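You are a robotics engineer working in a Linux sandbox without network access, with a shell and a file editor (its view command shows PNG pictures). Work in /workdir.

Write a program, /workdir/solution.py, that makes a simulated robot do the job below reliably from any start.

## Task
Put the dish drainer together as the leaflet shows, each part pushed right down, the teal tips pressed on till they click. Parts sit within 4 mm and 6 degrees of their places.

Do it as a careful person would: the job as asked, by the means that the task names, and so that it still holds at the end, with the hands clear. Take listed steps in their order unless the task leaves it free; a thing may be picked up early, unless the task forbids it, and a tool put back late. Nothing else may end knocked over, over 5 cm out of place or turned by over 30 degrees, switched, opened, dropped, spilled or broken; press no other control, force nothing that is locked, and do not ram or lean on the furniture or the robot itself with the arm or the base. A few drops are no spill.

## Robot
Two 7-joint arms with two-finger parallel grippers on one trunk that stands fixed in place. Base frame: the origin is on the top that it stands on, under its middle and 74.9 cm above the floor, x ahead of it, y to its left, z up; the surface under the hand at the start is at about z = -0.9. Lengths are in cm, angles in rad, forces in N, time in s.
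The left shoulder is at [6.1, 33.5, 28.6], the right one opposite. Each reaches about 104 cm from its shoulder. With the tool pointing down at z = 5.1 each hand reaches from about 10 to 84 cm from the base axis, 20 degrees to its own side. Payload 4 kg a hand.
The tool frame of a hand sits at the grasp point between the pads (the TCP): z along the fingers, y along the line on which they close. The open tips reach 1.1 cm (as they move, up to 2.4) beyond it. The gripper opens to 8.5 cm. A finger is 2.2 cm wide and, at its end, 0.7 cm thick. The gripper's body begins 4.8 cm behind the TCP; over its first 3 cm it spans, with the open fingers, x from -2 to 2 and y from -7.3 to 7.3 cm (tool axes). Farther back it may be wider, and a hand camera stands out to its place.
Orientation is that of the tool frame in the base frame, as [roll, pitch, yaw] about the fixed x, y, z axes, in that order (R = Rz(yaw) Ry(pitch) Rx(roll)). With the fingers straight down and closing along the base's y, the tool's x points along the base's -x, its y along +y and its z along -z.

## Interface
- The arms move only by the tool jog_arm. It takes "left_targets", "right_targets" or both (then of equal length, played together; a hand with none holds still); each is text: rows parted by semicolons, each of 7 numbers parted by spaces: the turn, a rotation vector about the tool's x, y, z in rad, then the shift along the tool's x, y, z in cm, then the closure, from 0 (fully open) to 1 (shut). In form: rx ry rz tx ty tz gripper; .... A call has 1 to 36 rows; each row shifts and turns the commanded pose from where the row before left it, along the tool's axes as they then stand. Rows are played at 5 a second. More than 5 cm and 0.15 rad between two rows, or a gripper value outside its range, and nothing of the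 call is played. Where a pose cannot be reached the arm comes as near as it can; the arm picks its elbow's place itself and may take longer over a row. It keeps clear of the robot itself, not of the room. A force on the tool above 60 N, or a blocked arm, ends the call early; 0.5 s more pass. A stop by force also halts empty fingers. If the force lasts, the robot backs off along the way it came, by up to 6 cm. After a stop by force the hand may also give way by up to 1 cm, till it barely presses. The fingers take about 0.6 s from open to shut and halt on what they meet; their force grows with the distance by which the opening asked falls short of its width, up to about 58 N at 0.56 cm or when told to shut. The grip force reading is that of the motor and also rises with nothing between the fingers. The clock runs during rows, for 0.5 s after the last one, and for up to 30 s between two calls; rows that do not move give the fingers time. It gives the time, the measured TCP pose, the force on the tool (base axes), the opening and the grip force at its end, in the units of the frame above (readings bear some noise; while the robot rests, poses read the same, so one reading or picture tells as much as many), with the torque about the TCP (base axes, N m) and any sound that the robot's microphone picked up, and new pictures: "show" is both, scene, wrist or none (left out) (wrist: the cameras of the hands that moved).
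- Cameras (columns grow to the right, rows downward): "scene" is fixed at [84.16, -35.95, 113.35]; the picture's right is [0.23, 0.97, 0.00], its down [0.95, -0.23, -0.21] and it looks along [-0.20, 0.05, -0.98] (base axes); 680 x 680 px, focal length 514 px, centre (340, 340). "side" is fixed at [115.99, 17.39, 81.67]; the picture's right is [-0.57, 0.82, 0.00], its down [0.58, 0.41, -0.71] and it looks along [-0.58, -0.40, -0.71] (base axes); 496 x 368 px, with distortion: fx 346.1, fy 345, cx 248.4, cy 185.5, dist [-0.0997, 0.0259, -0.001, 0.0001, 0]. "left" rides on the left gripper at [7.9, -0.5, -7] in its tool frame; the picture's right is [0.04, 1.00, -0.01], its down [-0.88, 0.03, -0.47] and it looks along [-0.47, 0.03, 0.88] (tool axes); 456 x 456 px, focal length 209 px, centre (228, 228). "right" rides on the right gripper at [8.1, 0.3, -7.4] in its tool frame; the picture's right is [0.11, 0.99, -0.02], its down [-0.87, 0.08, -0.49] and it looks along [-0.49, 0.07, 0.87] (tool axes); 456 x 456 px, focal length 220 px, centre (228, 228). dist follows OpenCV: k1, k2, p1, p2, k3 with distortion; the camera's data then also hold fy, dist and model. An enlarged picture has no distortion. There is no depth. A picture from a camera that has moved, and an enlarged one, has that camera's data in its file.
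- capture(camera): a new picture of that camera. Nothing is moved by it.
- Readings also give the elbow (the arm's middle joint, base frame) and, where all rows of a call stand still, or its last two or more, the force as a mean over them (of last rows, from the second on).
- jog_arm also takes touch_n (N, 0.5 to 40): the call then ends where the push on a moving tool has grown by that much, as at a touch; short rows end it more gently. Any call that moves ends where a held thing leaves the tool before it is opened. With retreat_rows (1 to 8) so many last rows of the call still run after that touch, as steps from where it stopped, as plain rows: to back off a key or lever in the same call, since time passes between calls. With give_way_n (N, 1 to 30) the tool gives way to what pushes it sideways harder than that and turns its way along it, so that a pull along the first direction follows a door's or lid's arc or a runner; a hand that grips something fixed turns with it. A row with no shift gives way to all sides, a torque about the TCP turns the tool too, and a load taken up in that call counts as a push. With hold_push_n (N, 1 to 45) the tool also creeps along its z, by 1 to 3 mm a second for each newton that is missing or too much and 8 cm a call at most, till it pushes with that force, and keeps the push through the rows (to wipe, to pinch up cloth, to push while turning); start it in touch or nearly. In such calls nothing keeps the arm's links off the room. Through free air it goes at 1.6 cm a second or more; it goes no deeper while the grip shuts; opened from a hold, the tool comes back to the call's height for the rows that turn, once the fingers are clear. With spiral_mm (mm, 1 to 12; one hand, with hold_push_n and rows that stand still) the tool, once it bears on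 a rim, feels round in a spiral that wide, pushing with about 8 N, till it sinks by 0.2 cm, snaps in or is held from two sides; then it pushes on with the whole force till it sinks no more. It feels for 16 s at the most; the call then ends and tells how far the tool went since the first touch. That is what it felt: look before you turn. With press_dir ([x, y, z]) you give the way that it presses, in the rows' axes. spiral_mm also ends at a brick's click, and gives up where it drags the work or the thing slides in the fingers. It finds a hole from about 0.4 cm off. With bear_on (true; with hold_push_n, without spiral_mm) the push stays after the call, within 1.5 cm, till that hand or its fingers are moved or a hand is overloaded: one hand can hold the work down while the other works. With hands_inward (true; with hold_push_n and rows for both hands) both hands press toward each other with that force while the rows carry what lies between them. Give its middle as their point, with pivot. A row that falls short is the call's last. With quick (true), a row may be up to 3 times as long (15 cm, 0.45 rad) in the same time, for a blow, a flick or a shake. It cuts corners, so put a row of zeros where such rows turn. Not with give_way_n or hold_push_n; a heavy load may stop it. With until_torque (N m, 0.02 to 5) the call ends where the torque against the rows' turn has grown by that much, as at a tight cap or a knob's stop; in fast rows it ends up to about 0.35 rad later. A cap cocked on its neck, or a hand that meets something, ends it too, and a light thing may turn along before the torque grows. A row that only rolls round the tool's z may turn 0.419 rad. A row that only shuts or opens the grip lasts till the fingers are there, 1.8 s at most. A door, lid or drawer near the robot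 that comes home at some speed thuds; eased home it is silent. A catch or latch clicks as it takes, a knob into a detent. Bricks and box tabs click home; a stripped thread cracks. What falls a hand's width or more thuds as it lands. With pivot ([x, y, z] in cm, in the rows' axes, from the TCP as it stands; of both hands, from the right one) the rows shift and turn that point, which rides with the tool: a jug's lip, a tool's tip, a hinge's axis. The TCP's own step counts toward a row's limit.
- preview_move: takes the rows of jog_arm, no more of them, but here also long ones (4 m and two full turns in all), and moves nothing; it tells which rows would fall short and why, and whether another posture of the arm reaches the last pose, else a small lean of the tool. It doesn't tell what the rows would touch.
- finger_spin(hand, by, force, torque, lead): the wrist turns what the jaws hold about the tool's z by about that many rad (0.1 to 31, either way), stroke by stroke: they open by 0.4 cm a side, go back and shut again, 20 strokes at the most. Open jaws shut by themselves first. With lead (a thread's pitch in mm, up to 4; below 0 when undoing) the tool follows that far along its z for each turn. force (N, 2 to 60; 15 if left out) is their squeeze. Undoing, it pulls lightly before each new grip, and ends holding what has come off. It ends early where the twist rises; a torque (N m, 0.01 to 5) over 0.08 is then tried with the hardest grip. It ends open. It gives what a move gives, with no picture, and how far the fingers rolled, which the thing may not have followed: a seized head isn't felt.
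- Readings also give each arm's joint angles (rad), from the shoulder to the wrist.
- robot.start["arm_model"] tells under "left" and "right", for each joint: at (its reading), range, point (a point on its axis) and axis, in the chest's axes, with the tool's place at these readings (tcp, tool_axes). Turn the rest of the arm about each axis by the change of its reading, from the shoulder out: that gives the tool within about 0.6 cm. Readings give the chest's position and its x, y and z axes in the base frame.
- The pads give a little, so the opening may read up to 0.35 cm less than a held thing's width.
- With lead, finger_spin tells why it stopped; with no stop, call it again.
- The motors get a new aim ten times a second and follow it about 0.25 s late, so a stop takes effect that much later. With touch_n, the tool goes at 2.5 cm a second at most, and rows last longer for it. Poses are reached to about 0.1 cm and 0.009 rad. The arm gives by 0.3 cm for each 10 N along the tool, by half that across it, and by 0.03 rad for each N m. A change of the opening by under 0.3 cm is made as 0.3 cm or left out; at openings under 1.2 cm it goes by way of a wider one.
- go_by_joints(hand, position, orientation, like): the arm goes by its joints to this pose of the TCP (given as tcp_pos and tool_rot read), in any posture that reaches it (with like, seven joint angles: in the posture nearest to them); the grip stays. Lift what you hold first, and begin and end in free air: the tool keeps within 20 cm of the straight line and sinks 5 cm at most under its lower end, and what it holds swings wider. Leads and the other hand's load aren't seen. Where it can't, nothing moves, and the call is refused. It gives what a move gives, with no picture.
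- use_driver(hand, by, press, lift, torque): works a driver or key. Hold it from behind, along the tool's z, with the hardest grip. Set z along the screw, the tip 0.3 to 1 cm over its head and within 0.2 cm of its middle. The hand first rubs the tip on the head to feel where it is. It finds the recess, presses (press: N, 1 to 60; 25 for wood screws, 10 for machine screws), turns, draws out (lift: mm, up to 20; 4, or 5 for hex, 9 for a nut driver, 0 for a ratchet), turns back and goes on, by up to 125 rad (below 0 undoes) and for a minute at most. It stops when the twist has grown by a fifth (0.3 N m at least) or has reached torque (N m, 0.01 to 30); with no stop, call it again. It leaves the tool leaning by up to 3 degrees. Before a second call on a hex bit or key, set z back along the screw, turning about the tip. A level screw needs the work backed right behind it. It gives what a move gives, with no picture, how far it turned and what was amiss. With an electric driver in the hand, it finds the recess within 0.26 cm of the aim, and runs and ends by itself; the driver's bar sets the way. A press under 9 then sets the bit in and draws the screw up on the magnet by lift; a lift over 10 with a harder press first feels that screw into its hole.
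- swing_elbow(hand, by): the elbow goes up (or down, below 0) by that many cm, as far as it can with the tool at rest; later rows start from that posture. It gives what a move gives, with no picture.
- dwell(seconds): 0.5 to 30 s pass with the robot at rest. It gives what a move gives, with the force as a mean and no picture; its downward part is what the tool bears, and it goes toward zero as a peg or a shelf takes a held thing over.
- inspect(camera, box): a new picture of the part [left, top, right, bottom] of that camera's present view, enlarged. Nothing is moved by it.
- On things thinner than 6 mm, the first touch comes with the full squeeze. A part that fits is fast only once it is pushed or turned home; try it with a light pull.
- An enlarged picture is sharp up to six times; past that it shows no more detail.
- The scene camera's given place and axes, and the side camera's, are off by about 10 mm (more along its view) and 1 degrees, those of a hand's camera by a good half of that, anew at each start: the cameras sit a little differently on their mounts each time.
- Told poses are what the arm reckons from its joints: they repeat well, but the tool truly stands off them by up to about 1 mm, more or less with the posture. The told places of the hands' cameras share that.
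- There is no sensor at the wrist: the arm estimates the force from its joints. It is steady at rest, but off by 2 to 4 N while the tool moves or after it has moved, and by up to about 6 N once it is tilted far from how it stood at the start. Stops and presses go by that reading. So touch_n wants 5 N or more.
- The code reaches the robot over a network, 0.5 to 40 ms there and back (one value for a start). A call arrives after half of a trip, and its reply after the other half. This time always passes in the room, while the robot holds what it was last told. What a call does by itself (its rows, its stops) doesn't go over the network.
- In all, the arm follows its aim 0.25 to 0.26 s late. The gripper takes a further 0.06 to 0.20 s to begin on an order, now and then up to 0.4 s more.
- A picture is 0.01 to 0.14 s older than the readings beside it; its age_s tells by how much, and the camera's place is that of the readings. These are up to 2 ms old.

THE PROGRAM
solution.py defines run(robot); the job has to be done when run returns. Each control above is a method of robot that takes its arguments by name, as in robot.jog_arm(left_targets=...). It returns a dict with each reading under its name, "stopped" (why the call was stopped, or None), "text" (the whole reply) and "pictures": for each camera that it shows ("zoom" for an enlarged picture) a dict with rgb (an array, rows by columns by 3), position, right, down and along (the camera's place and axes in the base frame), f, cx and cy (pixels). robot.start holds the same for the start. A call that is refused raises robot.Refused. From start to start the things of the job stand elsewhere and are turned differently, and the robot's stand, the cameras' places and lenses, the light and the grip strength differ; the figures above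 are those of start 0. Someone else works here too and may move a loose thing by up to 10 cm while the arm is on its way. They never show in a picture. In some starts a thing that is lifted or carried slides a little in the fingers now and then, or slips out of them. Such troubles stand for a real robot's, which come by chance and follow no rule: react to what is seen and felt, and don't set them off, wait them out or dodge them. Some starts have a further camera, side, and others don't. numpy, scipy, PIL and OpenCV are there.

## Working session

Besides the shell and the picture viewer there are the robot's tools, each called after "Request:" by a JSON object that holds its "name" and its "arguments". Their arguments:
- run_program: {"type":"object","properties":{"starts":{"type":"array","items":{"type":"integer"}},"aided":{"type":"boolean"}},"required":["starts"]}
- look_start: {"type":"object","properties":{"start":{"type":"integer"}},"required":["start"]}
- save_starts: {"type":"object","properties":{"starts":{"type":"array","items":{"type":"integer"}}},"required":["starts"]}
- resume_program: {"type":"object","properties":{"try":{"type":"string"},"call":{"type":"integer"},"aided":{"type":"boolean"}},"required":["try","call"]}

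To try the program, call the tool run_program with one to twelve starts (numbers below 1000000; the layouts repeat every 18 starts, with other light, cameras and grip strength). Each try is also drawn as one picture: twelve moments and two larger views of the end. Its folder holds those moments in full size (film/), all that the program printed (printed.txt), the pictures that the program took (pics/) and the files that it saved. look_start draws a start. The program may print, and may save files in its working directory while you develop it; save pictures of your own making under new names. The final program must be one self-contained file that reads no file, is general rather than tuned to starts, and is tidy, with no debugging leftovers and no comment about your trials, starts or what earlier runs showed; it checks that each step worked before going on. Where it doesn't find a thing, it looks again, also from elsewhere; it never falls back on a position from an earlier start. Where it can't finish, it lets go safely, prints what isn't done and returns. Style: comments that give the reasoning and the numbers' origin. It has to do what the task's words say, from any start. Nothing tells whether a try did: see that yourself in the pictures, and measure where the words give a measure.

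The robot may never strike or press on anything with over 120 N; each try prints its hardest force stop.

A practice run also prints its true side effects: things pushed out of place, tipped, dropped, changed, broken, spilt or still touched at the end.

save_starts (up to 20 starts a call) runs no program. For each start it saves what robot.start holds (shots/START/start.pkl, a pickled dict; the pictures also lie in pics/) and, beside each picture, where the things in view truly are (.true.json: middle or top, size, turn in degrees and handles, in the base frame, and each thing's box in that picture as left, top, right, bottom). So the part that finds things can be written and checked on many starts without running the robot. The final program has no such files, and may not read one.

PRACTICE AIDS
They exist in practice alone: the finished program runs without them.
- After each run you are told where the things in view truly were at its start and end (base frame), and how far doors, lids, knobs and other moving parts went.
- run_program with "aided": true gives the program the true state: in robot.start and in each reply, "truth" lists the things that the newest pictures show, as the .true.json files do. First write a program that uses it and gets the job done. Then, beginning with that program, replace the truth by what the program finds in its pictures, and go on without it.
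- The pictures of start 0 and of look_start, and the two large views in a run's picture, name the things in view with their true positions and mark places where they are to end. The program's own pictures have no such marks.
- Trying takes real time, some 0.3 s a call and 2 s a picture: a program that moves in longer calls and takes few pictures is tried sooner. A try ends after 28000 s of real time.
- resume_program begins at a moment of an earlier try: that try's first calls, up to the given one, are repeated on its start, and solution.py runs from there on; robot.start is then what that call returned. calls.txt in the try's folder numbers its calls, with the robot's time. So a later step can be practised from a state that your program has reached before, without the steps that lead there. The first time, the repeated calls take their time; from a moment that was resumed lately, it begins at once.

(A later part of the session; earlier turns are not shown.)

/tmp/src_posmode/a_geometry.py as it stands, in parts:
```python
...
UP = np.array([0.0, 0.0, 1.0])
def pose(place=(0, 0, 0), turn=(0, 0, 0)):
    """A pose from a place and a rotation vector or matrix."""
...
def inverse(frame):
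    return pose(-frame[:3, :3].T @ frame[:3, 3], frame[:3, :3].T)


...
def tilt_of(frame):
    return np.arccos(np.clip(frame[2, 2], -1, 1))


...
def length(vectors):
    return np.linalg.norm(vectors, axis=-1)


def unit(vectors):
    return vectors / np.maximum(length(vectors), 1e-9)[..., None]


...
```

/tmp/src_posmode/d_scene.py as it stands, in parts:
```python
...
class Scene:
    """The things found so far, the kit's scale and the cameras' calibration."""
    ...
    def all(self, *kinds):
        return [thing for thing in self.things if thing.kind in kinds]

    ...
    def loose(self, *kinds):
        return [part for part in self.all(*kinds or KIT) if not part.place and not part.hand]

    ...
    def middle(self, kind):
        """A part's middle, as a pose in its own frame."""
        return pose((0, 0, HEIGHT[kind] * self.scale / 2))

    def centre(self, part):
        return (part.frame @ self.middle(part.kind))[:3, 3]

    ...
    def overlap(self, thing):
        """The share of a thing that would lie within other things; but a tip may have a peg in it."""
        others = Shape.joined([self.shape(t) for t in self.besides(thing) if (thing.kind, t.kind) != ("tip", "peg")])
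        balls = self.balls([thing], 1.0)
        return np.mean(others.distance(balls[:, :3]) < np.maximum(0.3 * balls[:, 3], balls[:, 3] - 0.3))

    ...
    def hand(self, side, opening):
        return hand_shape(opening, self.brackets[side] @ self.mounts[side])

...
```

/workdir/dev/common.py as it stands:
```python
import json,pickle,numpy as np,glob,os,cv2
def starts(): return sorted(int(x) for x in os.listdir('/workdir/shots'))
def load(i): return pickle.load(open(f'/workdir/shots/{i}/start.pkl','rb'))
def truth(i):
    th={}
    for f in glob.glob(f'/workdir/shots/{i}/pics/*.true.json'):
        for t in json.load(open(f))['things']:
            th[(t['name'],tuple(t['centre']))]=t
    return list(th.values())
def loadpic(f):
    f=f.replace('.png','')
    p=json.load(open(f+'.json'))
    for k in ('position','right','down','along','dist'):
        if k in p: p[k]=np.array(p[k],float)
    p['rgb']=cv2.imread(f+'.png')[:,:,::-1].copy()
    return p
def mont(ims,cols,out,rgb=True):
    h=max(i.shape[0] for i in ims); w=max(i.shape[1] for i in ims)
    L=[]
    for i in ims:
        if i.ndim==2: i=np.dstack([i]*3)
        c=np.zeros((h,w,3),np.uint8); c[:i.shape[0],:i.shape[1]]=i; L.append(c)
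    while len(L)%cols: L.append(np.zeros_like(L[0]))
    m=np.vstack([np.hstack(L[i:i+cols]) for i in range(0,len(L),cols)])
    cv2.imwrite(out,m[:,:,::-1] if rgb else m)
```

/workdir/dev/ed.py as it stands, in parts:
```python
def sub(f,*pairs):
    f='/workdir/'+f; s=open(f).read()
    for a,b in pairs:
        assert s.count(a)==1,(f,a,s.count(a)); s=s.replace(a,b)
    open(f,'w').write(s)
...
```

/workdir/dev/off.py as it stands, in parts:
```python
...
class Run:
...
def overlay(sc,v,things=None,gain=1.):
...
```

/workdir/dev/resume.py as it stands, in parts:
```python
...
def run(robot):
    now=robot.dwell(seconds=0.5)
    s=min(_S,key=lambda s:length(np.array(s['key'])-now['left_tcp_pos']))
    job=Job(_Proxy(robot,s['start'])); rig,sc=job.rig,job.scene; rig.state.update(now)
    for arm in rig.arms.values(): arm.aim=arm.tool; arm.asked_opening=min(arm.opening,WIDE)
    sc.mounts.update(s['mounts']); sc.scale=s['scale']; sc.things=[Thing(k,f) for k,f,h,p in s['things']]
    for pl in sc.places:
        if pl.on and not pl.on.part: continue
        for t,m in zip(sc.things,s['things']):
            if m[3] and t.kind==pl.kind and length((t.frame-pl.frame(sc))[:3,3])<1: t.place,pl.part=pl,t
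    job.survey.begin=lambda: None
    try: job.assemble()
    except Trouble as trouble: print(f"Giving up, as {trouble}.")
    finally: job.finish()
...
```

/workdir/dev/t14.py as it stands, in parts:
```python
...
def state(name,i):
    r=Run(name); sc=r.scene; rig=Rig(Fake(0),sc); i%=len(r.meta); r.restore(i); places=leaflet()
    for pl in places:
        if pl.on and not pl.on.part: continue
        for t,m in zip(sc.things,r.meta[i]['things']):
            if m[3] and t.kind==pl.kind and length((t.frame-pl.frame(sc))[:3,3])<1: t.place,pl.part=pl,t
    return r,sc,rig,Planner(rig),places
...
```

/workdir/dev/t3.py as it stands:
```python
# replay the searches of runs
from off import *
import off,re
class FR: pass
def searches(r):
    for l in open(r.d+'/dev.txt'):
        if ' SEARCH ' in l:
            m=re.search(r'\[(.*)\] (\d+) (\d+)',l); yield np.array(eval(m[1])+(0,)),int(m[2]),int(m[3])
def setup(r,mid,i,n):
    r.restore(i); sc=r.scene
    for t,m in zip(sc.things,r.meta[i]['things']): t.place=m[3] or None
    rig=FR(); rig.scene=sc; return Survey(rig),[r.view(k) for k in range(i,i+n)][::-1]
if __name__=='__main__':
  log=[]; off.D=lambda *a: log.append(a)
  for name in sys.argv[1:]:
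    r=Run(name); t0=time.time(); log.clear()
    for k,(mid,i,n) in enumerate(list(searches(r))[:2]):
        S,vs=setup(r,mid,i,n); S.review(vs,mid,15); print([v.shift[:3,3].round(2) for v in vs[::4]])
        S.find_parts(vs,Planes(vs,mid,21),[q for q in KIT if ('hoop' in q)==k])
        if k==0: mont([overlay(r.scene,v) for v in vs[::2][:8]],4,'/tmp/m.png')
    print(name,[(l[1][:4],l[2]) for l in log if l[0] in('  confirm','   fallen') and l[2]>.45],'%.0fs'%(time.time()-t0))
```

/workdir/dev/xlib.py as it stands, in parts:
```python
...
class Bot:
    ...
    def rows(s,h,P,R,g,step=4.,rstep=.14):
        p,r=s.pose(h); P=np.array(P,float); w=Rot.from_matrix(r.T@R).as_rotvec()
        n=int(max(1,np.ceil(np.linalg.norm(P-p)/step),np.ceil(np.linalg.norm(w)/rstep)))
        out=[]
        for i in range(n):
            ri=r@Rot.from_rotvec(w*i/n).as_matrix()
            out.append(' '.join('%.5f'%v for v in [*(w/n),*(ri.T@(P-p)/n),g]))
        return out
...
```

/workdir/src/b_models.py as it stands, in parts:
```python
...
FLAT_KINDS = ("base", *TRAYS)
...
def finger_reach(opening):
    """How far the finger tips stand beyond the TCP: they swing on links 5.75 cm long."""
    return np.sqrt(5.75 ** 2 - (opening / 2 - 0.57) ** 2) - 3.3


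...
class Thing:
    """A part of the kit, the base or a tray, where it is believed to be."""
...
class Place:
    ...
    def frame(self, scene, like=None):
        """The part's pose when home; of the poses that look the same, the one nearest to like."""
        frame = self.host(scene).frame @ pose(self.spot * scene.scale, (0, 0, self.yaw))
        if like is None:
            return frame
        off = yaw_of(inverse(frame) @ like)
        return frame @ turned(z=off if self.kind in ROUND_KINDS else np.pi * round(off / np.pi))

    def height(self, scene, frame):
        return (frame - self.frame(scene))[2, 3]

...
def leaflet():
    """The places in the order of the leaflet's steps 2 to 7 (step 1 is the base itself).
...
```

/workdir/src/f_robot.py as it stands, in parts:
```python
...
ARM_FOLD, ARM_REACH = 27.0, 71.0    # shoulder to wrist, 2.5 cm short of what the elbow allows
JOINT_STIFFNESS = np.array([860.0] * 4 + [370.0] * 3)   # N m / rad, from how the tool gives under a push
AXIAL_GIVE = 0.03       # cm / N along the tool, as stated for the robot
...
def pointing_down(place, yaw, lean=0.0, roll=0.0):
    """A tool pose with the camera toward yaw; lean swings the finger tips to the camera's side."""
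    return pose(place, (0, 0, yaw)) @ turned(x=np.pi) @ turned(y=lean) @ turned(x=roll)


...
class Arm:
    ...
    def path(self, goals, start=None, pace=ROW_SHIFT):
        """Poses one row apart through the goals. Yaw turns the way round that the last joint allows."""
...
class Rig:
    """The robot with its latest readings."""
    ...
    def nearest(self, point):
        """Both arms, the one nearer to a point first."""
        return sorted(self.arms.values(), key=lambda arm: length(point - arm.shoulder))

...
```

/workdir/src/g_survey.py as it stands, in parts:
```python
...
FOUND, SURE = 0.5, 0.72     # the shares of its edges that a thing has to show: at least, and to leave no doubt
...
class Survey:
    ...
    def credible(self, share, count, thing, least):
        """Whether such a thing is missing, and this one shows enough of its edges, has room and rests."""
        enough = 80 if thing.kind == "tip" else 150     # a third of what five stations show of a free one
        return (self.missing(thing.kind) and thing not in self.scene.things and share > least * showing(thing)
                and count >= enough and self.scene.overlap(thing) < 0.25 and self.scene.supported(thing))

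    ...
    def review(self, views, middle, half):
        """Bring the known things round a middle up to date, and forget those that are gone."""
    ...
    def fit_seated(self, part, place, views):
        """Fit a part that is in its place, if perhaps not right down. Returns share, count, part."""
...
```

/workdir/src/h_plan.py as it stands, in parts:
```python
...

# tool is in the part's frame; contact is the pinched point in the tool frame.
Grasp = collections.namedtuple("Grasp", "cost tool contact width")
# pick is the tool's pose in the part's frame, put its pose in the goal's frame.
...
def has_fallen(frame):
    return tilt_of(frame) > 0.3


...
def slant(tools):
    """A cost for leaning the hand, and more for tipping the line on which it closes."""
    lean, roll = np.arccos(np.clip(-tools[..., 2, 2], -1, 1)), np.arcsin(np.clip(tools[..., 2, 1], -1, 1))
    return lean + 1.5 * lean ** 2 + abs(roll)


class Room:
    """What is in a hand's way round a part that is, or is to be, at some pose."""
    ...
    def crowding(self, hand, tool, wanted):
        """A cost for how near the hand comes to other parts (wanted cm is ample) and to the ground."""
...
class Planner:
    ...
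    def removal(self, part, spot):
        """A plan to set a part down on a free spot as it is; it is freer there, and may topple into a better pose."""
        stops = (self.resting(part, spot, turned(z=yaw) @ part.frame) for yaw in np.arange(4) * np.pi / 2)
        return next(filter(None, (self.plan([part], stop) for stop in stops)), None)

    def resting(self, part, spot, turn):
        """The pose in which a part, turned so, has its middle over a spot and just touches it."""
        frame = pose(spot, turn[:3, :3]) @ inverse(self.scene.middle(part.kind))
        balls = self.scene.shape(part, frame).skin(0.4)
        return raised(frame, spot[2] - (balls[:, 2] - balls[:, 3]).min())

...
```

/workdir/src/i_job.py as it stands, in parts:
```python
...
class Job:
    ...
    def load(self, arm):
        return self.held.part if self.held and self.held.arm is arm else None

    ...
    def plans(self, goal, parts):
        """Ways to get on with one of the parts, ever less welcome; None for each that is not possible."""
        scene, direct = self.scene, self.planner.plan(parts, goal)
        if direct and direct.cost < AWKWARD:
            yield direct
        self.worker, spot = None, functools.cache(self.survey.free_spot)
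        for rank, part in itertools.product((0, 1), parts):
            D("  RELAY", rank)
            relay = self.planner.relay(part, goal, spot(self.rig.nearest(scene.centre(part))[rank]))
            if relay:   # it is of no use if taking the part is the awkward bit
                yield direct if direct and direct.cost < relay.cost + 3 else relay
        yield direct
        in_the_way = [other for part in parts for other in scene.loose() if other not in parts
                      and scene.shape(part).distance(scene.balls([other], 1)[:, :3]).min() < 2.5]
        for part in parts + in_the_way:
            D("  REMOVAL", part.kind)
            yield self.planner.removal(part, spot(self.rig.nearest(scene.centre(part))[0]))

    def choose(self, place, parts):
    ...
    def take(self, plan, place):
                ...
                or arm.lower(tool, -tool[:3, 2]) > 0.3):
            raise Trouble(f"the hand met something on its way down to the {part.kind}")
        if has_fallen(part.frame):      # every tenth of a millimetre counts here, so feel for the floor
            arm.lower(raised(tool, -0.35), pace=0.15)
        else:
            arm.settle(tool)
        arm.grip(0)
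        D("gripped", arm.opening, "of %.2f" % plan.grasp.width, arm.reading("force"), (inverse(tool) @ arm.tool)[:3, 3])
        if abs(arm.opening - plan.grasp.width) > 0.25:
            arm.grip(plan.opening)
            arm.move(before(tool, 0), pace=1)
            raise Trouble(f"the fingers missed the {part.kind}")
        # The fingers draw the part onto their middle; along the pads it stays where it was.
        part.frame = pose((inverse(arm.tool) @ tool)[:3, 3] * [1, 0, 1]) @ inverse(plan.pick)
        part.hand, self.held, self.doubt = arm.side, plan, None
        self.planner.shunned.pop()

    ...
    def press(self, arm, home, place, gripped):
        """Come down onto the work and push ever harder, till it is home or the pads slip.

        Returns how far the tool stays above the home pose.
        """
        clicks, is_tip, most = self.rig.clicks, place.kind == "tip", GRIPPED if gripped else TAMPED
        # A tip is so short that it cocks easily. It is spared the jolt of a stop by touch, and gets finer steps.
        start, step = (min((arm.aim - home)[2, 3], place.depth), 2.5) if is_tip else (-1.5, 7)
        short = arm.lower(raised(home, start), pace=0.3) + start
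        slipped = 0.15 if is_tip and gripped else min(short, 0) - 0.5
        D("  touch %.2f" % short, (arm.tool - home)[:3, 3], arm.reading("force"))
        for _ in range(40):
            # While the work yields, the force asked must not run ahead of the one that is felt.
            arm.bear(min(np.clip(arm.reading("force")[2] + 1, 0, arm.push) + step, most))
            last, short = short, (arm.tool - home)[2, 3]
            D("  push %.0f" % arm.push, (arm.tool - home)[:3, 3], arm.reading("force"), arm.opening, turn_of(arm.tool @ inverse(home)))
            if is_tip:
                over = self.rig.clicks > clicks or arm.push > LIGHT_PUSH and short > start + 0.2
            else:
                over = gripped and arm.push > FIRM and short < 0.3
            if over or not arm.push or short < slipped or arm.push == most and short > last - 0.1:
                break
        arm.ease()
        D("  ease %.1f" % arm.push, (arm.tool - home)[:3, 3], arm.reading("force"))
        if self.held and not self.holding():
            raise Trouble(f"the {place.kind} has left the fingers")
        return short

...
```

```bash
cd /workdir/dev && cat > t16.py <<'E'
# divider: seated fits in the checks and in searches
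from t3 import *
def link(r,i):
    sc=r.scene; sc.places=leaflet()
    for t in sc.things: t.place=None
    for pl in sc.places:
        if pl.on and not pl.on.part: continue
        for t,m in zip(sc.things,r.meta[i]['things']):
            if m[3] and t.kind==pl.kind and length((t.frame-pl.frame(sc))[:3,3])<1: t.place,pl.part=pl,t
if __name__=='__main__':
  if len(sys.argv)==1:
    r=Run('023_start43')
    for mid,i,n in searches(r):
        if i in (183,203,427):
            S,vs=setup(r,mid,i,n); link(r,i); S.review(vs,mid,15); pl=r.scene.places[7]; t0=time.time()
            f=S.fit_seated(Thing('divider',pl.frame(r.scene)),pl,vs); print(i,f[:2],pl.height(r.scene,f[2].frame),tilt_of(f[2].frame),S.credible(*f,FOUND),r.scene.overlap(f[2]),time.time()-t0)
            mont([overlay(r.scene,v,[f[2]],1.2) for v in vs[:8]],4,'/tmp/m.png')
  for name in sys.argv[1:]:
   for d in sorted(glob.glob('/workdir/runs/'+name)):
    r=Run(os.path.basename(d))
    for l in open(d+'/dev.txt'):
        if 'CHECK' in l and 'divider' in l:
            c=int(l.split()[1][1:]); idx=[i for i,m in enumerate(r.meta) if m['call']<=c][-2:]
            if r.meta[idx[0]]['camera']==r.meta[idx[1]]['camera']: continue
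            S,vs=setup(r,None,idx[0],2); link(r,idx[0]); pl=r.scene.places[7]; part=r.scene.all('divider')[0]; t0=time.time()
            f=S.fit_seated(part,pl,vs[::-1]); print(os.path.basename(d),l.split('CHECK')[1][:42],'now %.2f %d h %.2f %.1fs'%(*f[:2],pl.height(r.scene,part.frame),time.time()-t0))
E
(python3 t16.py > /tmp/a.txt 2>&1 &  python3 t16.py '023*' '018*' > /tmp/b.txt 2>&1; wait); cat /tmp/a.txt /tmp/b.txt | cut -c1-200
```

```text
183 (0.9761904761904762, 588) 7.2046027110320985 0.02014916822818054 True 0.0 15.64193868637085
203 (0.9723320158102767, 759) 7.201284111413009 0.01951328672340353 True 0.0 16.346907138824463
427 (0.9778067885117493, 766) 7.195500544125126 0.01989736639202983 True 0.0 13.94306993484497
023_start36  0.95 0 [-0.029 -0.056  0.088] tilt 0.022  now 0.95 176 h 0.09 3.7s
023_start37  0.83 0 [-0.011  0.026  0.035] tilt 0.009  now 0.83 168 h 0.04 3.8s
023_start38  0.81 0 [ 0.011 -0.005  0.032] tilt 0.002  now 0.81 113 h 0.03 3.9s
023_start39  0.77 0 [ 0.063 -0.039  0.038] tilt 0.013  now 0.77 166 h 0.04 4.2s
023_start40  0.95 0 [ 0.073 -0.03  -0.007] tilt 0.005  now 0.95 172 h -0.01 4.0s
023_start41  0.88 0 [-0.026 -0.044 -0.029] tilt 0.016  now 0.88 184 h -0.03 3.1s
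023_start42  0.76 0 [-0.032 -0.006  0.022] tilt 0.005  now 0.77 179 h 0.02 4.4s
023_start45  0.90 0 [ 0.025 -0.087  0.011] tilt 0.015  now 0.90 129 h 0.01 3.5s
023_start46  0.89 0 [0.084 0.116 0.016] tilt 0.021 div now 0.90 203 h 0.02 3.9s
018_start19  0.84 128 [ 0.032 -0.062  0.039] tilt 0.01 now 0.84 128 h 0.04 4.4s
018_start20  0.65 165 [ 0.025 -0.051  0.05 ] tilt 0.01 now 0.65 165 h 0.05 3.8s
018_start21  0.72 160 [ 0.066 -0.045  0.035] tilt 0.00 now 0.74 160 h 0.03 3.9s
018_start22  0.74 180 [ 0.097 -0.109 -0.002] tilt 0.02 now 0.74 180 h -0.00 3.9s
018_start23  0.79 115 [-0.064  0.026  0.019] tilt 0.01 now 0.79 115 h 0.02 3.5s
018_start25  0.93 177 [0.041 0.13  0.007] tilt 0.024 d now 0.75 155 h 0.01 4.2s
018_start27  0.85 172 [ 0.029 -0.062  0.027] tilt 0.00 now 0.86 172 h 0.03 4.4s
018_start28  0.77 173 [ 0.002 -0.031  0.018] tilt 0.01 now 0.77 173 h 0.02 4.1s
018_start33  0.71 128 [-0.102 -0.069  0.068] tilt 0.00 now 0.71 127 h 0.07 4.4s
018_start35  0.78 192 [-0.026 -0.057 -0.006] tilt 0.01 now 0.78 192 h -0.01 3.2s
```

```bash
cd /workdir/dev && grep -n "FOUND tip" ../runs/023_start40/dev.txt ../runs/023_start42/dev.txt ../runs/016_start29/dev.txt ../runs/016_start31/dev.txt | cut -c1-170 | awk -F: '{c[$1]++; if (c[$1]<=5) print}' ; cat > t17.py <<'E'
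from t14 import *
for name,i in (('023_start40',-1),('023_start42',-1),('016_start31',-1),('016_start29',300)):
    r,sc,rig,P,places=state(name,i)
    for part in sc.loose('tip'):
        if not has_fallen(part.frame): continue
        near=min(sc.all(*FLAT_KINDS),key=lambda t:length((t.frame-part.frame)[:3,3])); L=inverse(near.frame)@part.frame
        print(name,near.kind,sc.centre(part),(L@sc.middle('tip'))[:3,3]/sc.scale,L[:3,2]); room=Room(sc,part,part.frame)
        out=[]; c=sc.centre(part); w=2.0*sc.scale
        hands={gap:sc.hand('right',w+2*gap) for gap in (.5,.3)}
        for yaw,lean,aside,depth in itertools.product(np.arange(24)*np.pi/12,(0,.3,-.3,.6,-.6,.9),(0,.5,-.5,.85,-.85),(.6,.3,.1,-.1)):
            tool=pointing_down(c,yaw,lean)@pose(-np.array([aside,0,finger_reach(w)-depth]))
            for gap in hands:
                k=room.crowding(hands[gap],tool,1.0)
                if k<np.inf: out.append((round(k+slant(tool)+2*abs(aside)-4*depth,1),round(k,1),gap,round(yaw,2),lean,aside,depth))
        print(len(out),sorted(out)[:4])
E
python3 t17.py | cut -c1-260
```

```text
../runs/023_start40/dev.txt:263: 906.1 #716   FOUND tip 0.82 212 [53.651 16.999  1.536] up [ 0.     0.753 -0.658]
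../runs/023_start42/dev.txt:229: 768.2 #619   FOUND tip 0.9 200 [33.182 -1.464  2.082] up [-0.  1. -0.]
../runs/023_start42/dev.txt:251: 862.0 #680   FOUND tip 0.92 150 [ 31.834 -21.438   0.739] up [0. 1. 0.]
../runs/016_start29/dev.txt:229: 747.4 #607   FOUND tip 0.73 230 [ 69.099 -14.309   1.759] up [ 0.  1. -0.]
../runs/016_start29/dev.txt:322:1066.4 #871   FOUND tip 0.54 219 [ 41.41  -19.216   2.607] up [-0.     0.949  0.316]
../runs/016_start29/dev.txt:491:1758.2 #1421   FOUND tip 0.64 109 [ 39.476 -19.805   3.03 ] up [-0.     0.958  0.288]
../runs/016_start29/dev.txt:571:2060.0 #1693   FOUND tip 0.54 177 [33.336  0.856  3.438] up [-0.     0.975  0.22 ]
../runs/016_start29/dev.txt:634:2338.7 #1958   FOUND tip 0.56 186 [ 36.17  -20.679   2.547] up [0.    0.818 0.575]
../runs/016_start31/dev.txt:241: 913.8 #746   FOUND tip 0.76 200 [ 59.749 -21.258   1.441] up [ 0.  1. -0.]
023_start40 peg tray [53.884 16.331  0.768] [-7.009  9.732  1.339] [-0.753 -0.015 -0.658]
386 [(-1.4, 0.0, 0.3, 0.26, 0, -0.5, 0.6), (-1.4, 0.0, 0.3, 3.4, 0, 0.5, 0.6), (-1.3, 0.1, 0.5, 0.26, 0, -0.5, 0.6), (-1.3, 0.1, 0.5, 3.4, 0, 0.5, 0.6)]
023_start42 base [33.642 -2.233  1.971] [-13.209  -3.153   2.151] [ 0.715 -0.699  0.   ]
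0 []
016_start31 base [ 60.733 -21.149   1.391] [-10.784  -8.4     2.158] [ 0.102 -0.995  0.001]
34 [(2.6, 0.0, 0.3, 3.4, 0.9, -0.85, 0.3), (2.6, 0, 0.5, 3.4, 0.9, -0.85, 0.3), (2.9, 1.0, 0.5, 3.4, 0.9, -0.5, 0.3), (3.1, 1.3, 0.5, 0.26, -0.6, 0.5, 0.1)]
016_start29 base [ 69.376 -15.198   1.759] [-13.19   -8.655   2.327] [-0.998  0.062 -0.001]
183 [(1.7, 0.9, 0.5, 3.4, 0.3, 0, -0.1), (1.8, 0.8, 0.5, 3.14, 0.3, -0.5, 0.1), (1.9, 0.9, 0.3, 3.14, 0.3, -0.5, 0.1), (1.9, 0.9, 0.5, 3.14, 0.3, -0.85, 0.3)]
```

```bash
cd /workdir/dev && cat > /tmp/e.py <<'E'
from ed import *
sub('src/h_plan.py',
('''# tool is in the part's frame; contact is the pinched point in the tool frame.
Grasp = collections.namedtuple("Grasp", "cost tool contact width")''','''# tool is in the part's frame; contact is the pinched point in the tool frame; the width may be off by slack.
Grasp = collections.namedtuple("Grasp", "cost tool contact width slack", defaults=[0.25])'''),
('''    def resting(self, part''','''    def rough_removal(self, tip, spot):
        """A removal that pinches a cornered tip from any side, like a ball: it is 1.7 to 2.2 cm across every way."""
        scene, lying, ways = self.scene, tip.frame, []
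        middle, width = scene.middle("tip"), 2.0 * scene.scale
        for lean, aside, depth in itertools.product(np.arange(-3, 4) * 0.3, np.arange(-2, 3) * 0.42, (0.6, 0.3, 0)):
            contact = np.array([aside, 0, finger_reach(width) - depth])
            tool = middle @ pointing_down((0, 0, -0.1), 0, lean) @ pose(-contact)
            ways.append(Grasp(2 * abs(aside) + 4 * (0.6 - depth), tool, contact, width, 0.45))
        tip.frame = ball = pose(scene.centre(tip)) @ inverse(middle)
        plan = self.plan([tip], pose(spot + 0.4 * UP), ways=ways)
        tip.frame = lying
        return plan and plan._replace(pick=inverse(lying) @ ball @ plan.pick)

    def resting(self, part'''))
sub('src/i_job.py',('''            yield self.planner.removal(part, spot(self.rig.nearest(scene.centre(part))[0]))
''','''            for remove in [self.planner.removal] + [self.planner.rough_removal] * (part.kind == "tip"):
                yield remove(part, spot(self.rig.nearest(scene.centre(part))[0]))
'''))
E
python3 -c "exec(open('/tmp/e.py').read())" && cat > t17.py <<'E'
from t14 import *
for name,i in (('023_start40',-1),('023_start42',-1),('016_start31',-1),('016_start29',300)):
    r,sc,rig,P,places=state(name,i)
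    for part in sc.loose('tip'):
        if not has_fallen(part.frame): continue
        t0=time.time(); p=P.rough_removal(part,np.array([38,36*np.sign(part.frame[1,3]),sc.table]))
        print(name,p and (p.cost,p.arm.side,p.opening,p.grasp.contact,(part.frame@p.pick)[:3,2],(p.goal@p.put)[:3,3]),time.time()-t0)
E
python3 t17.py | cut -c1-260; cd ..; python3 dev/lint.py; cd dev; python3 resume.py 023_start40:543 023_start42:536 023_start46:546 018_start35:546 018_start19:578 023_start46:664 023_start40:599 023_start43:371; grep -n "CHECK\|TROUBLE\|TAMP" ../runs/023_start46/dev.txt | sed -n '18,34p' | cut -c1-120;  grep -n "CHECK\|TROUBLE\|TAMP" ../runs/023_start40/dev.txt | sed -n '13,20p' | cut -c1-120
```

```text
023_start40 (2.0144878095436196, 'left', 3.073030695483245, array([0.   , 0.   , 1.831]), array([ 0., -0., -1.]), array([38.   , 36.   ,  2.362])) 0.382396936416626
023_start42 None 4.088785409927368
016_start31 None 3.1330442428588867
016_start29 None 2.3693487644195557
245: 805.6 #639 === TAMP 13 tip right
247: 823.8 #648   CHECK 0.98 0 [-0.06  -0.02   0.564] tilt 0.020 tip base [49.226 -2.948 -0.384]
257: 842.6 #664   CHECK 1.00 0 [ 0.181 -0.015  0.299] tilt 0.273 tip base [49.202 -2.915 -0.436]
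258: 842.6 #664 TROUBLE the tip does not stand in its place
267: 894.5 #707 TROUBLE the peg is not seen where it was
276: 958.2 #753 TROUBLE the peg is not seen where it was
290:1014.0 #812   CHECK 0.17 0 [ 0.184 -0.343  1.021] tilt 0.278 tip base [49.182 -2.923 -0.447]
291:1014.0 #812 TROUBLE the tip does not stand in its place
308:1088.6 #855 TROUBLE the peg is not seen where it was
317:1161.7 #901 TROUBLE the peg is not seen where it was
326:1203.8 #944 TROUBLE the peg is not seen where it was
335:1276.0 #990 TROUBLE the peg is not seen where it was
344:1319.2 #1033 TROUBLE the peg is not seen where it was
353:1388.3 #1078 TROUBLE the peg is not seen where it was
362:1430.6 #1121 TROUBLE the peg is not seen where it was
214: 749.0 #578   CHECK 1.00 0 [0.018 0.153 0.856] tilt 0.021 tip base [60.674 -4.001 -0.473]
215: 749.0 #578 === TAMP 12 tip right
216: 751.7 #583   CHECK 0.99 0 [0.057 0.14  0.839] tilt 0.019 tip base [60.652 -4.013 -0.465]
226: 770.8 #599   CHECK 1.00 0 [ 0.022 -0.214  0.395] tilt 0.260 tip base [60.622 -3.995 -0.494]
227: 770.8 #599 TROUBLE the tip does not stand in its place
241: 843.7 #659   CHECK 0.98 0 [0.071 0.061 0.784] tilt 0.100 tip base [60.573 -3.982 -0.602]
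242: 843.7 #659 === TAMP 12 tip right
243: 846.1 #664   CHECK 0.98 0 [0.074 0.021 0.871] tilt 0.101 tip base [60.586 -3.981 -0.525]
```

Request:
{"name": "resume_program", "arguments": {"try": "023_start46", "call": 664}}

```text
start 46: the program ran to its end; ended at 1085 s after 165 calls; force stops 0; side effects: none; picture: runs/026_start46/film.png
truly, at the start (base frame, cm): drainer base middle [49.2, -2.9, 1.2], turned 88.0 degrees; tall black hoop middle [53.6, -42.0, 5.5], turned -97.0 degrees; tall black hoop middle [65.6, -37.7, 5.5], turned -123.0 degrees; tall black hoop middle [53.6, -34.6, 5.5], turned -66.0 degrees; low teal hoop middle [63.1, -31.2, 3.7], turned 92.0 degrees; low teal hoop middle [61.8, -27.2, 3.7], turned 102.0 degrees; low teal hoop middle [52.7, -28.4, 3.7], turned -59.0 degrees; black peg middle [68.1, 21.8, 5.0], turned 20.0 degrees; black peg middle [59.4, 21.5, 5.0], turned 163.0 degrees; black peg middle [56.5, 20.4, 5.0], turned -88.0 degrees; black peg middle [51.3, 20.7, 5.0], turned 129.0 degrees; cutlery holder middle [56.3, 32.9, 4.5], turned 114.0 degrees; black divider middle [67.3, 32.8, 5.6], turned 87.0 degrees; teal tip middle [67.0, 27.6, 1.0], turned 149.0 degrees; teal tip middle [62.8, 24.6, 1.0], turned 19.0 degrees; teal tip middle [55.8, 26.0, 1.0], turned 82.0 degrees
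truly, at the end (base frame, cm): drainer base middle [49.2, -2.9, 1.2], turned 88.0 degrees; tall black hoop middle [45.9, -10.3, 6.5], turned -92.0 degrees; tall black hoop middle [45.7, -16.1, 6.5], turned -91.0 degrees; tall black hoop middle [45.8, -13.2, 6.5], turned -91.0 degrees; low teal hoop middle [46.0, -7.4, 4.7], turned 89.0 degrees; low teal hoop middle [46.1, -1.6, 4.7], turned 89.0 degrees; low teal hoop middle [46.0, -4.5, 4.7], turned -91.0 degrees; black peg middle [56.2, 1.6, 5.9], turned 5.0 degrees; black peg middle [55.8, -9.8, 5.9], turned 116.0 degrees; black peg middle [56.0, -4.1, 5.9], turned -105.0 degrees; black peg middle [55.7, -15.5, 5.9], turned 82.0 degrees; cutlery holder middle [46.4, 7.5, 5.4], turned 89.0 degrees; black divider middle [46.4, 7.6, 6.9], turned -92.0 degrees; teal tip middle [56.0, -4.1, 10.9], turned -108.0 degrees; teal tip middle [55.7, -15.5, 10.8], turned 92.0 degrees; teal tip middle [55.8, -9.9, 10.8], turned 141.0 degrees
The dish drainer is put together.
```

```bash
cd /workdir; R=$(ls runs | tail -1); echo $R; F=1 L=1 python3 dev/strokes.py $R | cut -c1-700; grep "TROUBLE\|STRAIGHTEN\|> jog" runs/$R/dev.txt | cut -c1-160 | head -20
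```

```text
026_start46
46 13 Tr 0:38(-11,0) 2/3:36(-8,1) 5/5:36(-12,-1) 8/8:35(-9,0) 10/10:34(-8,0) 12/13:37(-5,0) 15/15:36(-8,-2) 18/17:36(-1,-2) 20/20:35(-9,-5) 22/21:33(-11,-7) 25/25:32(-13,-5) 27/26:32(-7,0) 30/29:32(-7,0) 31/31:31(-3,-4) e0/1:42(-9,-3) -2:85(5,0) 2/4:36(6,3) 5/5:37(0,0) 8/6:34(-9,-5) 10/10:34(-1,-6) 12/12:33(-1,-5) 15/14:32(-2,-7) 17/16:31(-3,-10) 20/19:30(-4,-7) 22/22:20(-6,-10) 25/25:19(-3,-9) *27/25:-4(-4,-14) e0/1:12(-1,-12) <1 7 8>
46 14 l.00 2:88(0,2) 2/3:87(1,1) 5/4:83(-4,3) 8/6:71(-5,5) 10/10:68(-2,7) 12/12:63(2,7) 15/13:57(0,13) 16/16:56(-2,5) 19/18:55(-2,14) 21/19:27(0,17) *22/22:15(0,10) e0/-1:18(3,10) <-2 1 1>
46 15 l.31 2:84(-3,2) 2/3:81(-2,3) 5/4:78(-2,5) 8/7:78(-2,5) 10/11:77(-5,3) 12/11:58(-2,11) 14/14:54(-11,9) 17/16:52(-10,16) 20/19:43(-8,13) 22/22:42(-8,13) 24/25:41(-7,17) 27/26:38(-13,18) *30/25:3(-14,18) e0/-0:13(0,12) <-2 0 0>
 859.2 #8 === STRAIGHTEN 0.2686526408654692
 908.8 #42    > jog_arm {'hold_push_n': np.float64(27.3), 'press_dir': [0.015308508844173525, -0.027099408586737626, 0.9995155184444198]}  {'heard': 'snap'}
 966.0 #83    > jog_arm {'hold_push_n': np.float64(22.3), 'press_dir': [-0.01706685660261432, 0.01817816003346561, 0.9996890901192743]}  {'heard': 'snap'}
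1018.2 #125    > jog_arm {'hold_push_n': np.float64(29.5), 'press_dir': [0.3096317959518142, 0.02753015304331814, 0.9504579115400458]}  {'heard': 'snap'}
```

```bash
cd /workdir/dev; ls ../runs | tail -3; cat > lat2.py <<'E'
# lateral drift along the commanded allowance, as a share of it, in pushes on tips
from off import *
class Fake:
    Refused=Exception
    def __init__(s,i): s.start=load(i)
rig=Rig(Fake(0),Scene())
import re
for name in sys.argv[1:]:
  for d in sorted(glob.glob('/workdir/runs/'+name)):
    meta,calls=pickle.load(open(d+'/log.pkl','rb')); out=[]; first=None
    for i,c in enumerate(calls):
        f=c[1].get('hold_push_n')
        if f and f>1:
            side='left' if 'left_targets' in c[1] else 'right'
            if first is None: first=i-1; rows=[]
            rig.state.update(c[2]); arm=rig.arms[side]
            if arm.tool[2,3]<12.3 or not (arm.opening<0.1 or 1.55<arm.opening<1.95): continue
            tool,slope=arm.slope(arm.joints); sh=(slope@(slope[2]/JOINT_STIFFNESS))[:3]*100+AXIAL_GIVE*tool[2,2]*tool[:3,2]
            u=-unit(sh[:2]); p=np.array(c[2][side+'_tcp_pos'])[:2]; F=np.array(c[2][side+'_force'])
            if not c[2].get('heard'): rows.append((f,p@u,F[:2]@u,length(sh[:2]),arm.opening))
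        elif first is not None:
            first=None
            if len(rows)>=2:
                a=np.array(rows); k=np.polyfit(a[:,0],a[:,1],1)[0]; kf=np.polyfit(a[:,0],a[:,2],1)[0]
                out.append('%s%s n%d allow %.2f drift %.2f F %.1f'%(side[0],'T' if a[0,4]<.1 else 'g',len(a),a[0,3]*10,k*10,kf*10))
    print(os.path.basename(d),' | '.join(out))
E
python3 lat2.py '026*' '023*' | cut -c1-260
```

```text
023_start46
025_start40
026_start46
026_start46 rT n10 allow 0.23 drift 0.03 F -0.6 | lg n9 allow 0.25 drift 0.06 F 0.9 | lg n11 allow 0.22 drift 0.02 F 0.2
023_start36 rT n3 allow 0.24 drift 0.18 F 0.4 | rT n3 allow 0.24 drift 0.03 F 0.1 | rT n3 allow 0.24 drift 0.12 F -0.6
023_start37 rT n6 allow 0.20 drift 0.00 F -0.3 | rT n6 allow 0.19 drift -0.08 F 0.2 | rT n6 allow 0.19 drift 0.04 F -0.3
023_start38 rT n2 allow 0.21 drift 0.21 F 0.3 | rT n2 allow 0.22 drift -0.11 F 1.7
023_start39 
023_start40 rT n6 allow 0.24 drift -0.06 F -0.3 | rT n2 allow 0.23 drift -0.05 F -0.2 | rT n3 allow 0.24 drift 0.05 F -0.0 | rT n3 allow 0.23 drift 0.02 F 0.3
023_start41 rT n3 allow 0.23 drift -0.03 F -0.1 | rT n3 allow 0.23 drift -0.10 F 0.4 | rT n3 allow 0.24 drift 0.02 F 0.6 | lT n2 allow 0.24 drift 0.06 F -0.6
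023_start42 rT n3 allow 0.20 drift -0.15 F -2.4 | rT n3 allow 0.19 drift 0.04 F -0.7 | rT n2 allow 0.20 drift -0.37 F 1.0 | rT n3 allow 0.21 drift 0.10 F -0.4
023_start43 
023_start45 rT n3 allow 0.23 drift -0.11 F 0.8 | lT n2 allow 0.24 drift 0.04 F 0.6
023_start46 rT n4 allow 0.23 drift -0.02 F 0.0 | rT n6 allow 0.23 drift 0.01 F 0.4
```

```bash
cd /workdir/dev; sed -i 's/\[860.0\] \* 4 + \[370.0\] \* 3/[970.0] * 4 + [420.0] * 3/' ../src/f_robot.py; sed -i 's/if abs(arm.opening - plan.grasp.width) > 0.25:/if abs(arm.opening - plan.grasp.width) > plan.grasp.slack:/' ../src/i_job.py; grep -n "STIFFNESS =" ../src/f_robot.py; grep -n "grasp.slack" ../src/i_job.py; W=150 bash ev.sh 023_start43 440 480 | tail -12; python3 resume.py 023_start40:543 023_start42:536 023_start46:546 018_start35:546 018_start19:578 023_start40:599 023_start43:397 023_start40:716
```

```text
10:JOINT_STIFFNESS = np.array([970.0] * 4 + [420.0] * 3)   # N m / rad, from how the tool gives under a push
247:        if abs(arm.opening - plan.grasp.width) > plan.grasp.slack:
 446.4 #347 touch -.03 [.01 -.06 -.02] [-.1, .5, 2.0]
 455.8 #358 === PLAN 7 divider left cost .3 at [64.7 10.3 -.09] lean .01 .00 open 2.0 [. . 1.03]
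 455.8 #358 lookout 1 [51.1 -32.3 32.]
 470.3 #368 gripped .35 of .38 [1.5, -2.9, 3.1] [.09 .00 -.05]
 476.3 #371 > jog_arm {} stopped in row 14 (left hand): the held thing left the tool; the commanded pose is now the {}
 476.3 #371 TROUBLE the left arm stopped in row 14 (left hand): the held thing left the tool; the commanded pose is now the measured one
 476.3 #371 DROPPED at [39.5 -8.45 21.9]
```

Request:
{"name": "resume_program", "arguments": {"try": "023_start40", "call": 599}}

```text
start 40: the program ran to its end; ended at 1065 s after 200 calls; force stops 0; side effects: none; picture: runs/027_start40/film.png
truly, at the start (base frame, cm): drainer base middle [60.7, -4.0, 1.1], turned 100.0 degrees; tall black hoop middle [69.9, -44.1, 5.5], turned -58.0 degrees; tall black hoop middle [75.5, -35.0, 5.5], turned -74.0 degrees; tall black hoop middle [63.1, -33.1, 5.5], turned 139.0 degrees; low teal hoop middle [78.8, -39.3, 3.6], turned 137.0 degrees; low teal hoop middle [65.3, -38.1, 3.6], turned -11.0 degrees; low teal hoop middle [71.9, -26.6, 3.6], turned 159.0 degrees; black peg middle [69.5, 20.2, 4.9], turned -50.0 degrees; black peg middle [65.1, 21.0, 4.9], turned -43.0 degrees; black peg middle [58.9, 19.0, 4.9], turned 123.0 degrees; black peg middle [54.2, 16.8, 4.9], turned -31.0 degrees; cutlery holder middle [54.1, 29.0, 4.4], turned 16.0 degrees; black divider middle [67.6, 33.3, 5.5], turned 105.0 degrees; teal tip middle [70.3, 24.9, 0.9], turned -41.0 degrees; teal tip middle [63.5, 25.0, 0.9], turned -139.0 degrees; teal tip middle [58.0, 21.8, 0.9], turned -155.0 degrees
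truly, at the end (base frame, cm): drainer base middle [60.7, -4.0, 1.1], turned 100.0 degrees; tall black hoop middle [59.4, -14.8, 6.4], turned -80.0 degrees; tall black hoop middle [59.9, -17.6, 6.4], turned -80.0 degrees; tall black hoop middle [58.9, -11.9, 6.4], turned 100.0 degrees; low teal hoop middle [58.4, -9.0, 4.6], turned 100.0 degrees; low teal hoop middle [57.9, -6.2, 4.6], turned -80.0 degrees; low teal hoop middle [57.4, -3.3, 4.6], turned 100.0 degrees; black peg middle [66.5, 1.8, 5.8], turned -56.0 degrees; black peg middle [67.6, -3.8, 5.8], turned -63.0 degrees; black peg middle [68.6, -9.4, 5.8], turned 103.0 degrees; black peg middle [69.6, -15.1, 5.8], turned -67.0 degrees; cutlery holder middle [55.7, 5.7, 5.3], turned 100.0 degrees; black divider middle [55.7, 5.7, 6.9], turned 100.0 degrees; teal tip middle [66.5, 1.8, 10.7], turned 43.0 degrees; teal tip middle [67.6, -3.8, 10.7], turned -111.0 degrees; teal tip middle [68.6, -9.4, 10.7], turned 111.0 degrees
The dish drainer is put together.
```

Request:
{"name": "resume_program", "arguments": {"try": "023_start42", "call": 536}}

```text
start 42: the program ran to its end; ended at 926 s after 194 calls; force stops 0; side effects: none; picture: runs/028_start42/film.png
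truly, at the start (base frame, cm): drainer base middle [48.2, -2.1, 1.4], turned -23.0 degrees; tall black hoop middle [40.1, -40.9, 5.4], turned -153.0 degrees; tall black hoop middle [49.4, -42.8, 5.4], turned -29.0 degrees; tall black hoop middle [47.1, -50.3, 5.4], turned -120.0 degrees; low teal hoop middle [43.7, -35.7, 3.7], turned 61.0 degrees; low teal hoop middle [38.0, -45.6, 3.7], turned -146.0 degrees; low teal hoop middle [53.8, -37.5, 3.7], turned 46.0 degrees; black peg middle [60.5, 10.5, 4.9], turned -144.0 degrees; black peg middle [53.6, 13.4, 4.9], turned -84.0 degrees; black peg middle [50.3, 15.9, 4.9], turned 10.0 degrees; black peg middle [49.8, 19.0, 4.9], turned 172.0 degrees; cutlery holder middle [57.2, 25.9, 4.4], turned 158.0 degrees; black divider middle [66.5, 21.1, 5.5], turned 57.0 degrees; teal tip middle [63.6, 15.8, 1.2], turned -155.0 degrees; teal tip middle [58.4, 18.5, 1.2], turned -27.0 degrees; teal tip middle [55.4, 18.3, 1.2], turned 42.0 degrees
truly, at the end (base frame, cm): drainer base middle [48.2, -2.1, 1.4], turned -24.0 degrees; tall black hoop middle [40.5, 4.5, 6.3], turned -24.0 degrees; tall black hoop middle [38.1, 5.5, 6.3], turned -23.0 degrees; tall black hoop middle [43.0, 3.4, 6.3], turned -24.0 degrees; low teal hoop middle [50.4, 0.1, 4.6], turned 156.0 degrees; low teal hoop middle [47.9, 1.2, 4.6], turned -24.0 degrees; low teal hoop middle [45.5, 2.3, 4.6], turned 156.0 degrees; black peg middle [35.0, -3.2, 5.8], turned -138.0 degrees; black peg middle [39.8, -5.4, 5.9], turned -122.0 degrees; black peg middle [44.7, -7.5, 5.8], turned 16.0 degrees; black peg middle [49.6, -9.7, 5.8], turned 150.0 degrees; cutlery holder middle [58.3, -3.3, 5.3], turned -24.0 degrees; black divider middle [58.2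, -3.2, 6.7], turned -24.0 degrees; teal tip middle [49.6, -9.7, 10.3], turned -115.0 degrees; teal tip middle [44.7, -7.5, 10.3], turned 37.0 degrees; teal tip middle [35.0, -3.2, 10.3], turned 97.0 degrees
The dish drainer is put together.
```

```bash
cd /workdir; for R in $(ls runs | tail -2); do echo $R; L=1 python3 dev/strokes.py $R | cut -c1-500; grep "TROUBLE\|STRAIGHTEN\|DROPPED" runs/$R/dev.txt | cut -c1-160 | head -20; done
```

```text
027_start40
40 12 Tr 1:73(-7,10) 2:73(-8,9) 5:73(-8,8) 8:73(-8,6) 10:70(-8,6) 12:67(-8,8) e0:85(-9,5) 1:80(0,-4) 2:78(0,-5) 5:71(-5,0) 8:63(-5,0) 10:58(-9,0) 12:56(-5,2) 15:53(-8,0) 18:44(-5,1) 20:40(-3,3) 22:35(-3,4) 25:29(-2,7) *28:-10(-3,3) e0:-4(2,3) <-10 2 0>
40 13 r.31 1:89(-4,-5) 2:84(-4,-3) 5:79(-6,-3) 8:78(-6,-6) 10:75(-5,-6) 12:59(-4,-7) 15:47(-7,-7) 17:42(-7,-10) *20:0(-4,-9) e0:11(-1,-9) <-4 11 0>
40 14 l.16 1:85(-2,0) 2:81(0,0) 5:75(-2,2) 8:75(-2,3) 10:66(-3,0) 12:64(-5,2) 15:61(-2,2) 18:52(1,3) 20:47(-1,4) 22:42(-2,2) 25:38(-1,1) *28:-1(-4,3) e0:11(-2,0) <-12 5 0>
40 15 l.00 1:84(2,0) 2:80(-6,6) 5:78(-5,5) 8:71(-4,7) 10:70(-3,5) 12:62(-8,6) 15:60(-8,6) 18:57(-6,6) 20:46(-7,10) 22:42(-3,8) 25:41(-7,8) 27:37(-7,10) *30:-2(2,21) e0:3(4,19) <-4 24 1>
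 791.2 #9 === STRAIGHTEN 0.2562271397991309
028_start42
42 12 l.00 1:81(3,0) 2:76(1,0) 5:68(3,1) 8:64(1,3) 10:58(-1,6) 12:45(0,3) 15:38(3,10) *18:0(-1,10) e0:1(1,4) <-12 1 0>
42 13 l.00 1:86(2,-2) 2:82(-1,5) 5:76(0,0) 8:73(-6,9) 10:68(-9,6) 12:64(-2,0) 15:60(0,-1) 17:51(-4,0) 20:47(-5,-3) 22:45(-5,-2) 25:42(-7,0) *27:-6(-13,0) e0:12(-7,0) <6 0 0>
42 14 l.00 1:83(-2,1) 2:79(-4,4) 5:74(-6,6) 8:66(-6,5) 10:65(-3,1) 12:63(-7,1) 14:61(-5,1) 17:59(-7,0) 19:49(-6,-1) 22:46(-8,0) 24:40(-9,0) 26:39(-7,-2) *29:-5(-10,0) e0:5(-10,0) <-7 4 0>
42 15 l.00 1:83(5,2) 2:82(5,2) 5:70(-3,2) 7:68(-4,6) 10:62(-2,5) 12:60(-3,3) 14:48(-10,1) 17:43(-7,0) 20:39(-8,3) *22:0(-10,-2) e0:21(-5,-3) <-7 6 0>
```

```bash
cd /workdir/dev; sed -i 's/arm.push > LIGHT_PUSH and short > start + 0.2/arm.push > LIGHT_PUSH and short > place.depth + 0.2/' ../src/i_job.py; sed -i 's/^    job.survey.begin=lambda: None/    job.survey.begin=lambda: None; next(p for p in sc.places if not p.part).tried=True/' resume.py; python3 resume.py 018_start35:546 018_start19:578 023_start43:397 023_start40:716
```

```text
(no output)
```

Request:
{"name": "resume_program", "arguments": {"try": "023_start43", "call": 397}}

```text
start 43: the program ran to its end; ended at 1797 s after 849 calls; force stops 0; side effects: none; picture: runs/029_start43/film.png
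truly, at the start (base frame, cm): drainer base middle [40.5, -18.2, 0.9], turned 79.0 degrees; tall black hoop middle [40.9, -60.6, 4.8], turned -33.0 degrees; tall black hoop middle [43.4, -55.1, 4.8], turned -95.0 degrees; tall black hoop middle [41.7, -50.2, 4.8], turned -126.0 degrees; low teal hoop middle [50.6, -60.8, 3.2], turned 75.0 degrees; low teal hoop middle [51.9, -54.9, 3.2], turned 19.0 degrees; low teal hoop middle [51.9, -49.0, 3.2], turned -148.0 degrees; black peg middle [62.4, -1.3, 4.3], turned 36.0 degrees; black peg middle [57.8, -0.2, 4.3], turned -62.0 degrees; black peg middle [54.6, 1.9, 4.3], turned -96.0 degrees; black peg middle [48.6, 2.0, 4.3], turned 177.0 degrees; cutlery holder middle [55.2, 11.5, 3.9], turned 48.0 degrees; black divider middle [64.7, 10.3, 4.9], turned 77.0 degrees; teal tip middle [61.8, 4.1, 0.7], turned -122.0 degrees; teal tip middle [57.3, 2.7, 0.7], turned 143.0 degrees; teal tip middle [53.3, 6.4, 0.7], turned -106.0 degrees
truly, at the end (base frame, cm): drainer base middle [40.4, -18.2, 0.9], turned 78.0 degrees; tall black hoop middle [35.7, -26.8, 5.7], turned 78.0 degrees; tall black hoop middle [35.2, -29.5, 5.7], turned -102.0 degrees; tall black hoop middle [36.2, -24.3, 5.7], turned -102.0 degrees; low teal hoop middle [37.8, -16.5, 4.0], turned 79.0 degrees; low teal hoop middle [36.8, -21.7, 4.0], turned 78.0 degrees; low teal hoop middle [37.3, -19.0, 4.0], turned -101.0 degrees; black peg middle [62.4, -1.2, 4.3], turned 36.0 degrees; black peg middle [57.8, -0.2, 4.3], turned -62.0 degrees; black peg middle [54.5, 1.9, 4.3], turned -96.0 degrees; black peg middle [48.6, 2.0, 4.3], turned 178.0 degrees; cutlery holder middle [31.9, -52.8, 4.1], turned -18.0 degrees; black divider middle [26.3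, -64.4, -0.4], turned 124.0 degrees; teal tip middle [61.8, 4.1, 0.7], turned -122.0 degrees; teal tip middle [57.2, 2.7, 0.7], turned 143.0 degrees; teal tip middle [53.2, 6.4, 0.7], turned -105.0 degrees
Trying anew, as no divider was found that can be taken.
Trying anew, as the holder is not seen where it was.
Trying anew, as the holder is not seen where it was.
Trying anew, as the holder is not seen where it was.
Trying anew, as the right arm stopped in row 21 (right hand): the held thing left the tool; the commanded pose is now the measured one.
Trying anew, as no divider was found that can be taken.
Trying anew, as no divider was found that can be taken.
Trying anew, as the right arm stopped in row 14 (right hand): the held thing left the tool; the commanded pose is now the measured one.
Trying anew, as the right arm did not reach its goal.
Trying anew, as the fingers missed the divider.
Trying anew, as no divider was found that can be taken.
Trying anew, as the fingers missed the divider.
Giving up, as a divider could not be fitted.
Not fitted: 1 x divider, 4 x peg, 4 x tip
```

Request:
{"name": "resume_program", "arguments": {"try": "023_start40", "call": 716}}

```text
start 40: the program ran to its end; ended at 2335 s after 876 calls; force stops 0; side effects: none; picture: runs/030_start40/film.png
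truly, at the start (base frame, cm): drainer base middle [60.7, -4.0, 1.1], turned 100.0 degrees; tall black hoop middle [69.9, -44.1, 5.5], turned -58.0 degrees; tall black hoop middle [75.5, -35.0, 5.5], turned -74.0 degrees; tall black hoop middle [63.1, -33.1, 5.5], turned 139.0 degrees; low teal hoop middle [78.8, -39.3, 3.6], turned 137.0 degrees; low teal hoop middle [65.3, -38.1, 3.6], turned -11.0 degrees; low teal hoop middle [71.9, -26.6, 3.6], turned 159.0 degrees; black peg middle [69.5, 20.2, 4.9], turned -50.0 degrees; black peg middle [65.1, 21.0, 4.9], turned -43.0 degrees; black peg middle [58.9, 19.0, 4.9], turned 123.0 degrees; black peg middle [54.2, 16.8, 4.9], turned -31.0 degrees; cutlery holder middle [54.1, 29.0, 4.4], turned 16.0 degrees; black divider middle [67.6, 33.3, 5.5], turned 105.0 degrees; teal tip middle [70.3, 24.9, 0.9], turned -41.0 degrees; teal tip middle [63.5, 25.0, 0.9], turned -139.0 degrees; teal tip middle [58.0, 21.8, 0.9], turned -155.0 degrees
truly, at the end (base frame, cm): drainer base middle [60.7, -4.0, 1.1], turned 100.0 degrees; tall black hoop middle [59.4, -14.8, 6.4], turned -80.0 degrees; tall black hoop middle [59.9, -17.6, 6.4], turned -80.0 degrees; tall black hoop middle [58.9, -11.9, 6.4], turned 100.0 degrees; low teal hoop middle [58.4, -9.0, 4.6], turned 100.0 degrees; low teal hoop middle [57.9, -6.2, 4.6], turned -80.0 degrees; low teal hoop middle [57.4, -3.3, 4.6], turned 100.0 degrees; black peg middle [66.5, 1.8, 5.8], turned -55.0 degrees; black peg middle [67.6, -3.8, 5.8], turned -64.0 degrees; black peg middle [68.6, -9.4, 5.8], turned 102.0 degrees; black peg middle [69.6, -15.1, 5.8], turned -67.0 degrees; cutlery holder middle [55.7, 5.7, 5.3], turned 100.0 degrees; black divider middle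 [55.7, 5.7, 6.9], turned 100.0 degrees; teal tip middle [67.6, -3.8, 10.7], turned -3.0 degrees; teal tip middle [68.6, -9.5, 10.7], turned -113.0 degrees; teal tip middle [8.3, -38.8, 0.3], turned -57.0 degrees
Trying anew, as the tip is no longer where it was.
Trying anew, as no tip was found that can be taken.
Trying anew, as no tip was found that can be taken.
Trying anew, as no tip was found that can be taken.
Trying anew, as no tip was found that can be taken.
Trying anew, as no tip was found that can be taken.
Trying anew, as no tip was found that can be taken.
Trying anew, as no tip was found that can be taken.
Trying anew, as no tip was found that can be taken.
Trying anew, as no tip was found that can be taken.
Trying anew, as no tip was found that can be taken.
Trying anew, as no tip was found that can be taken.
Giving up, as a tip could not be fitted.
Not fitted: 1 x tip
```

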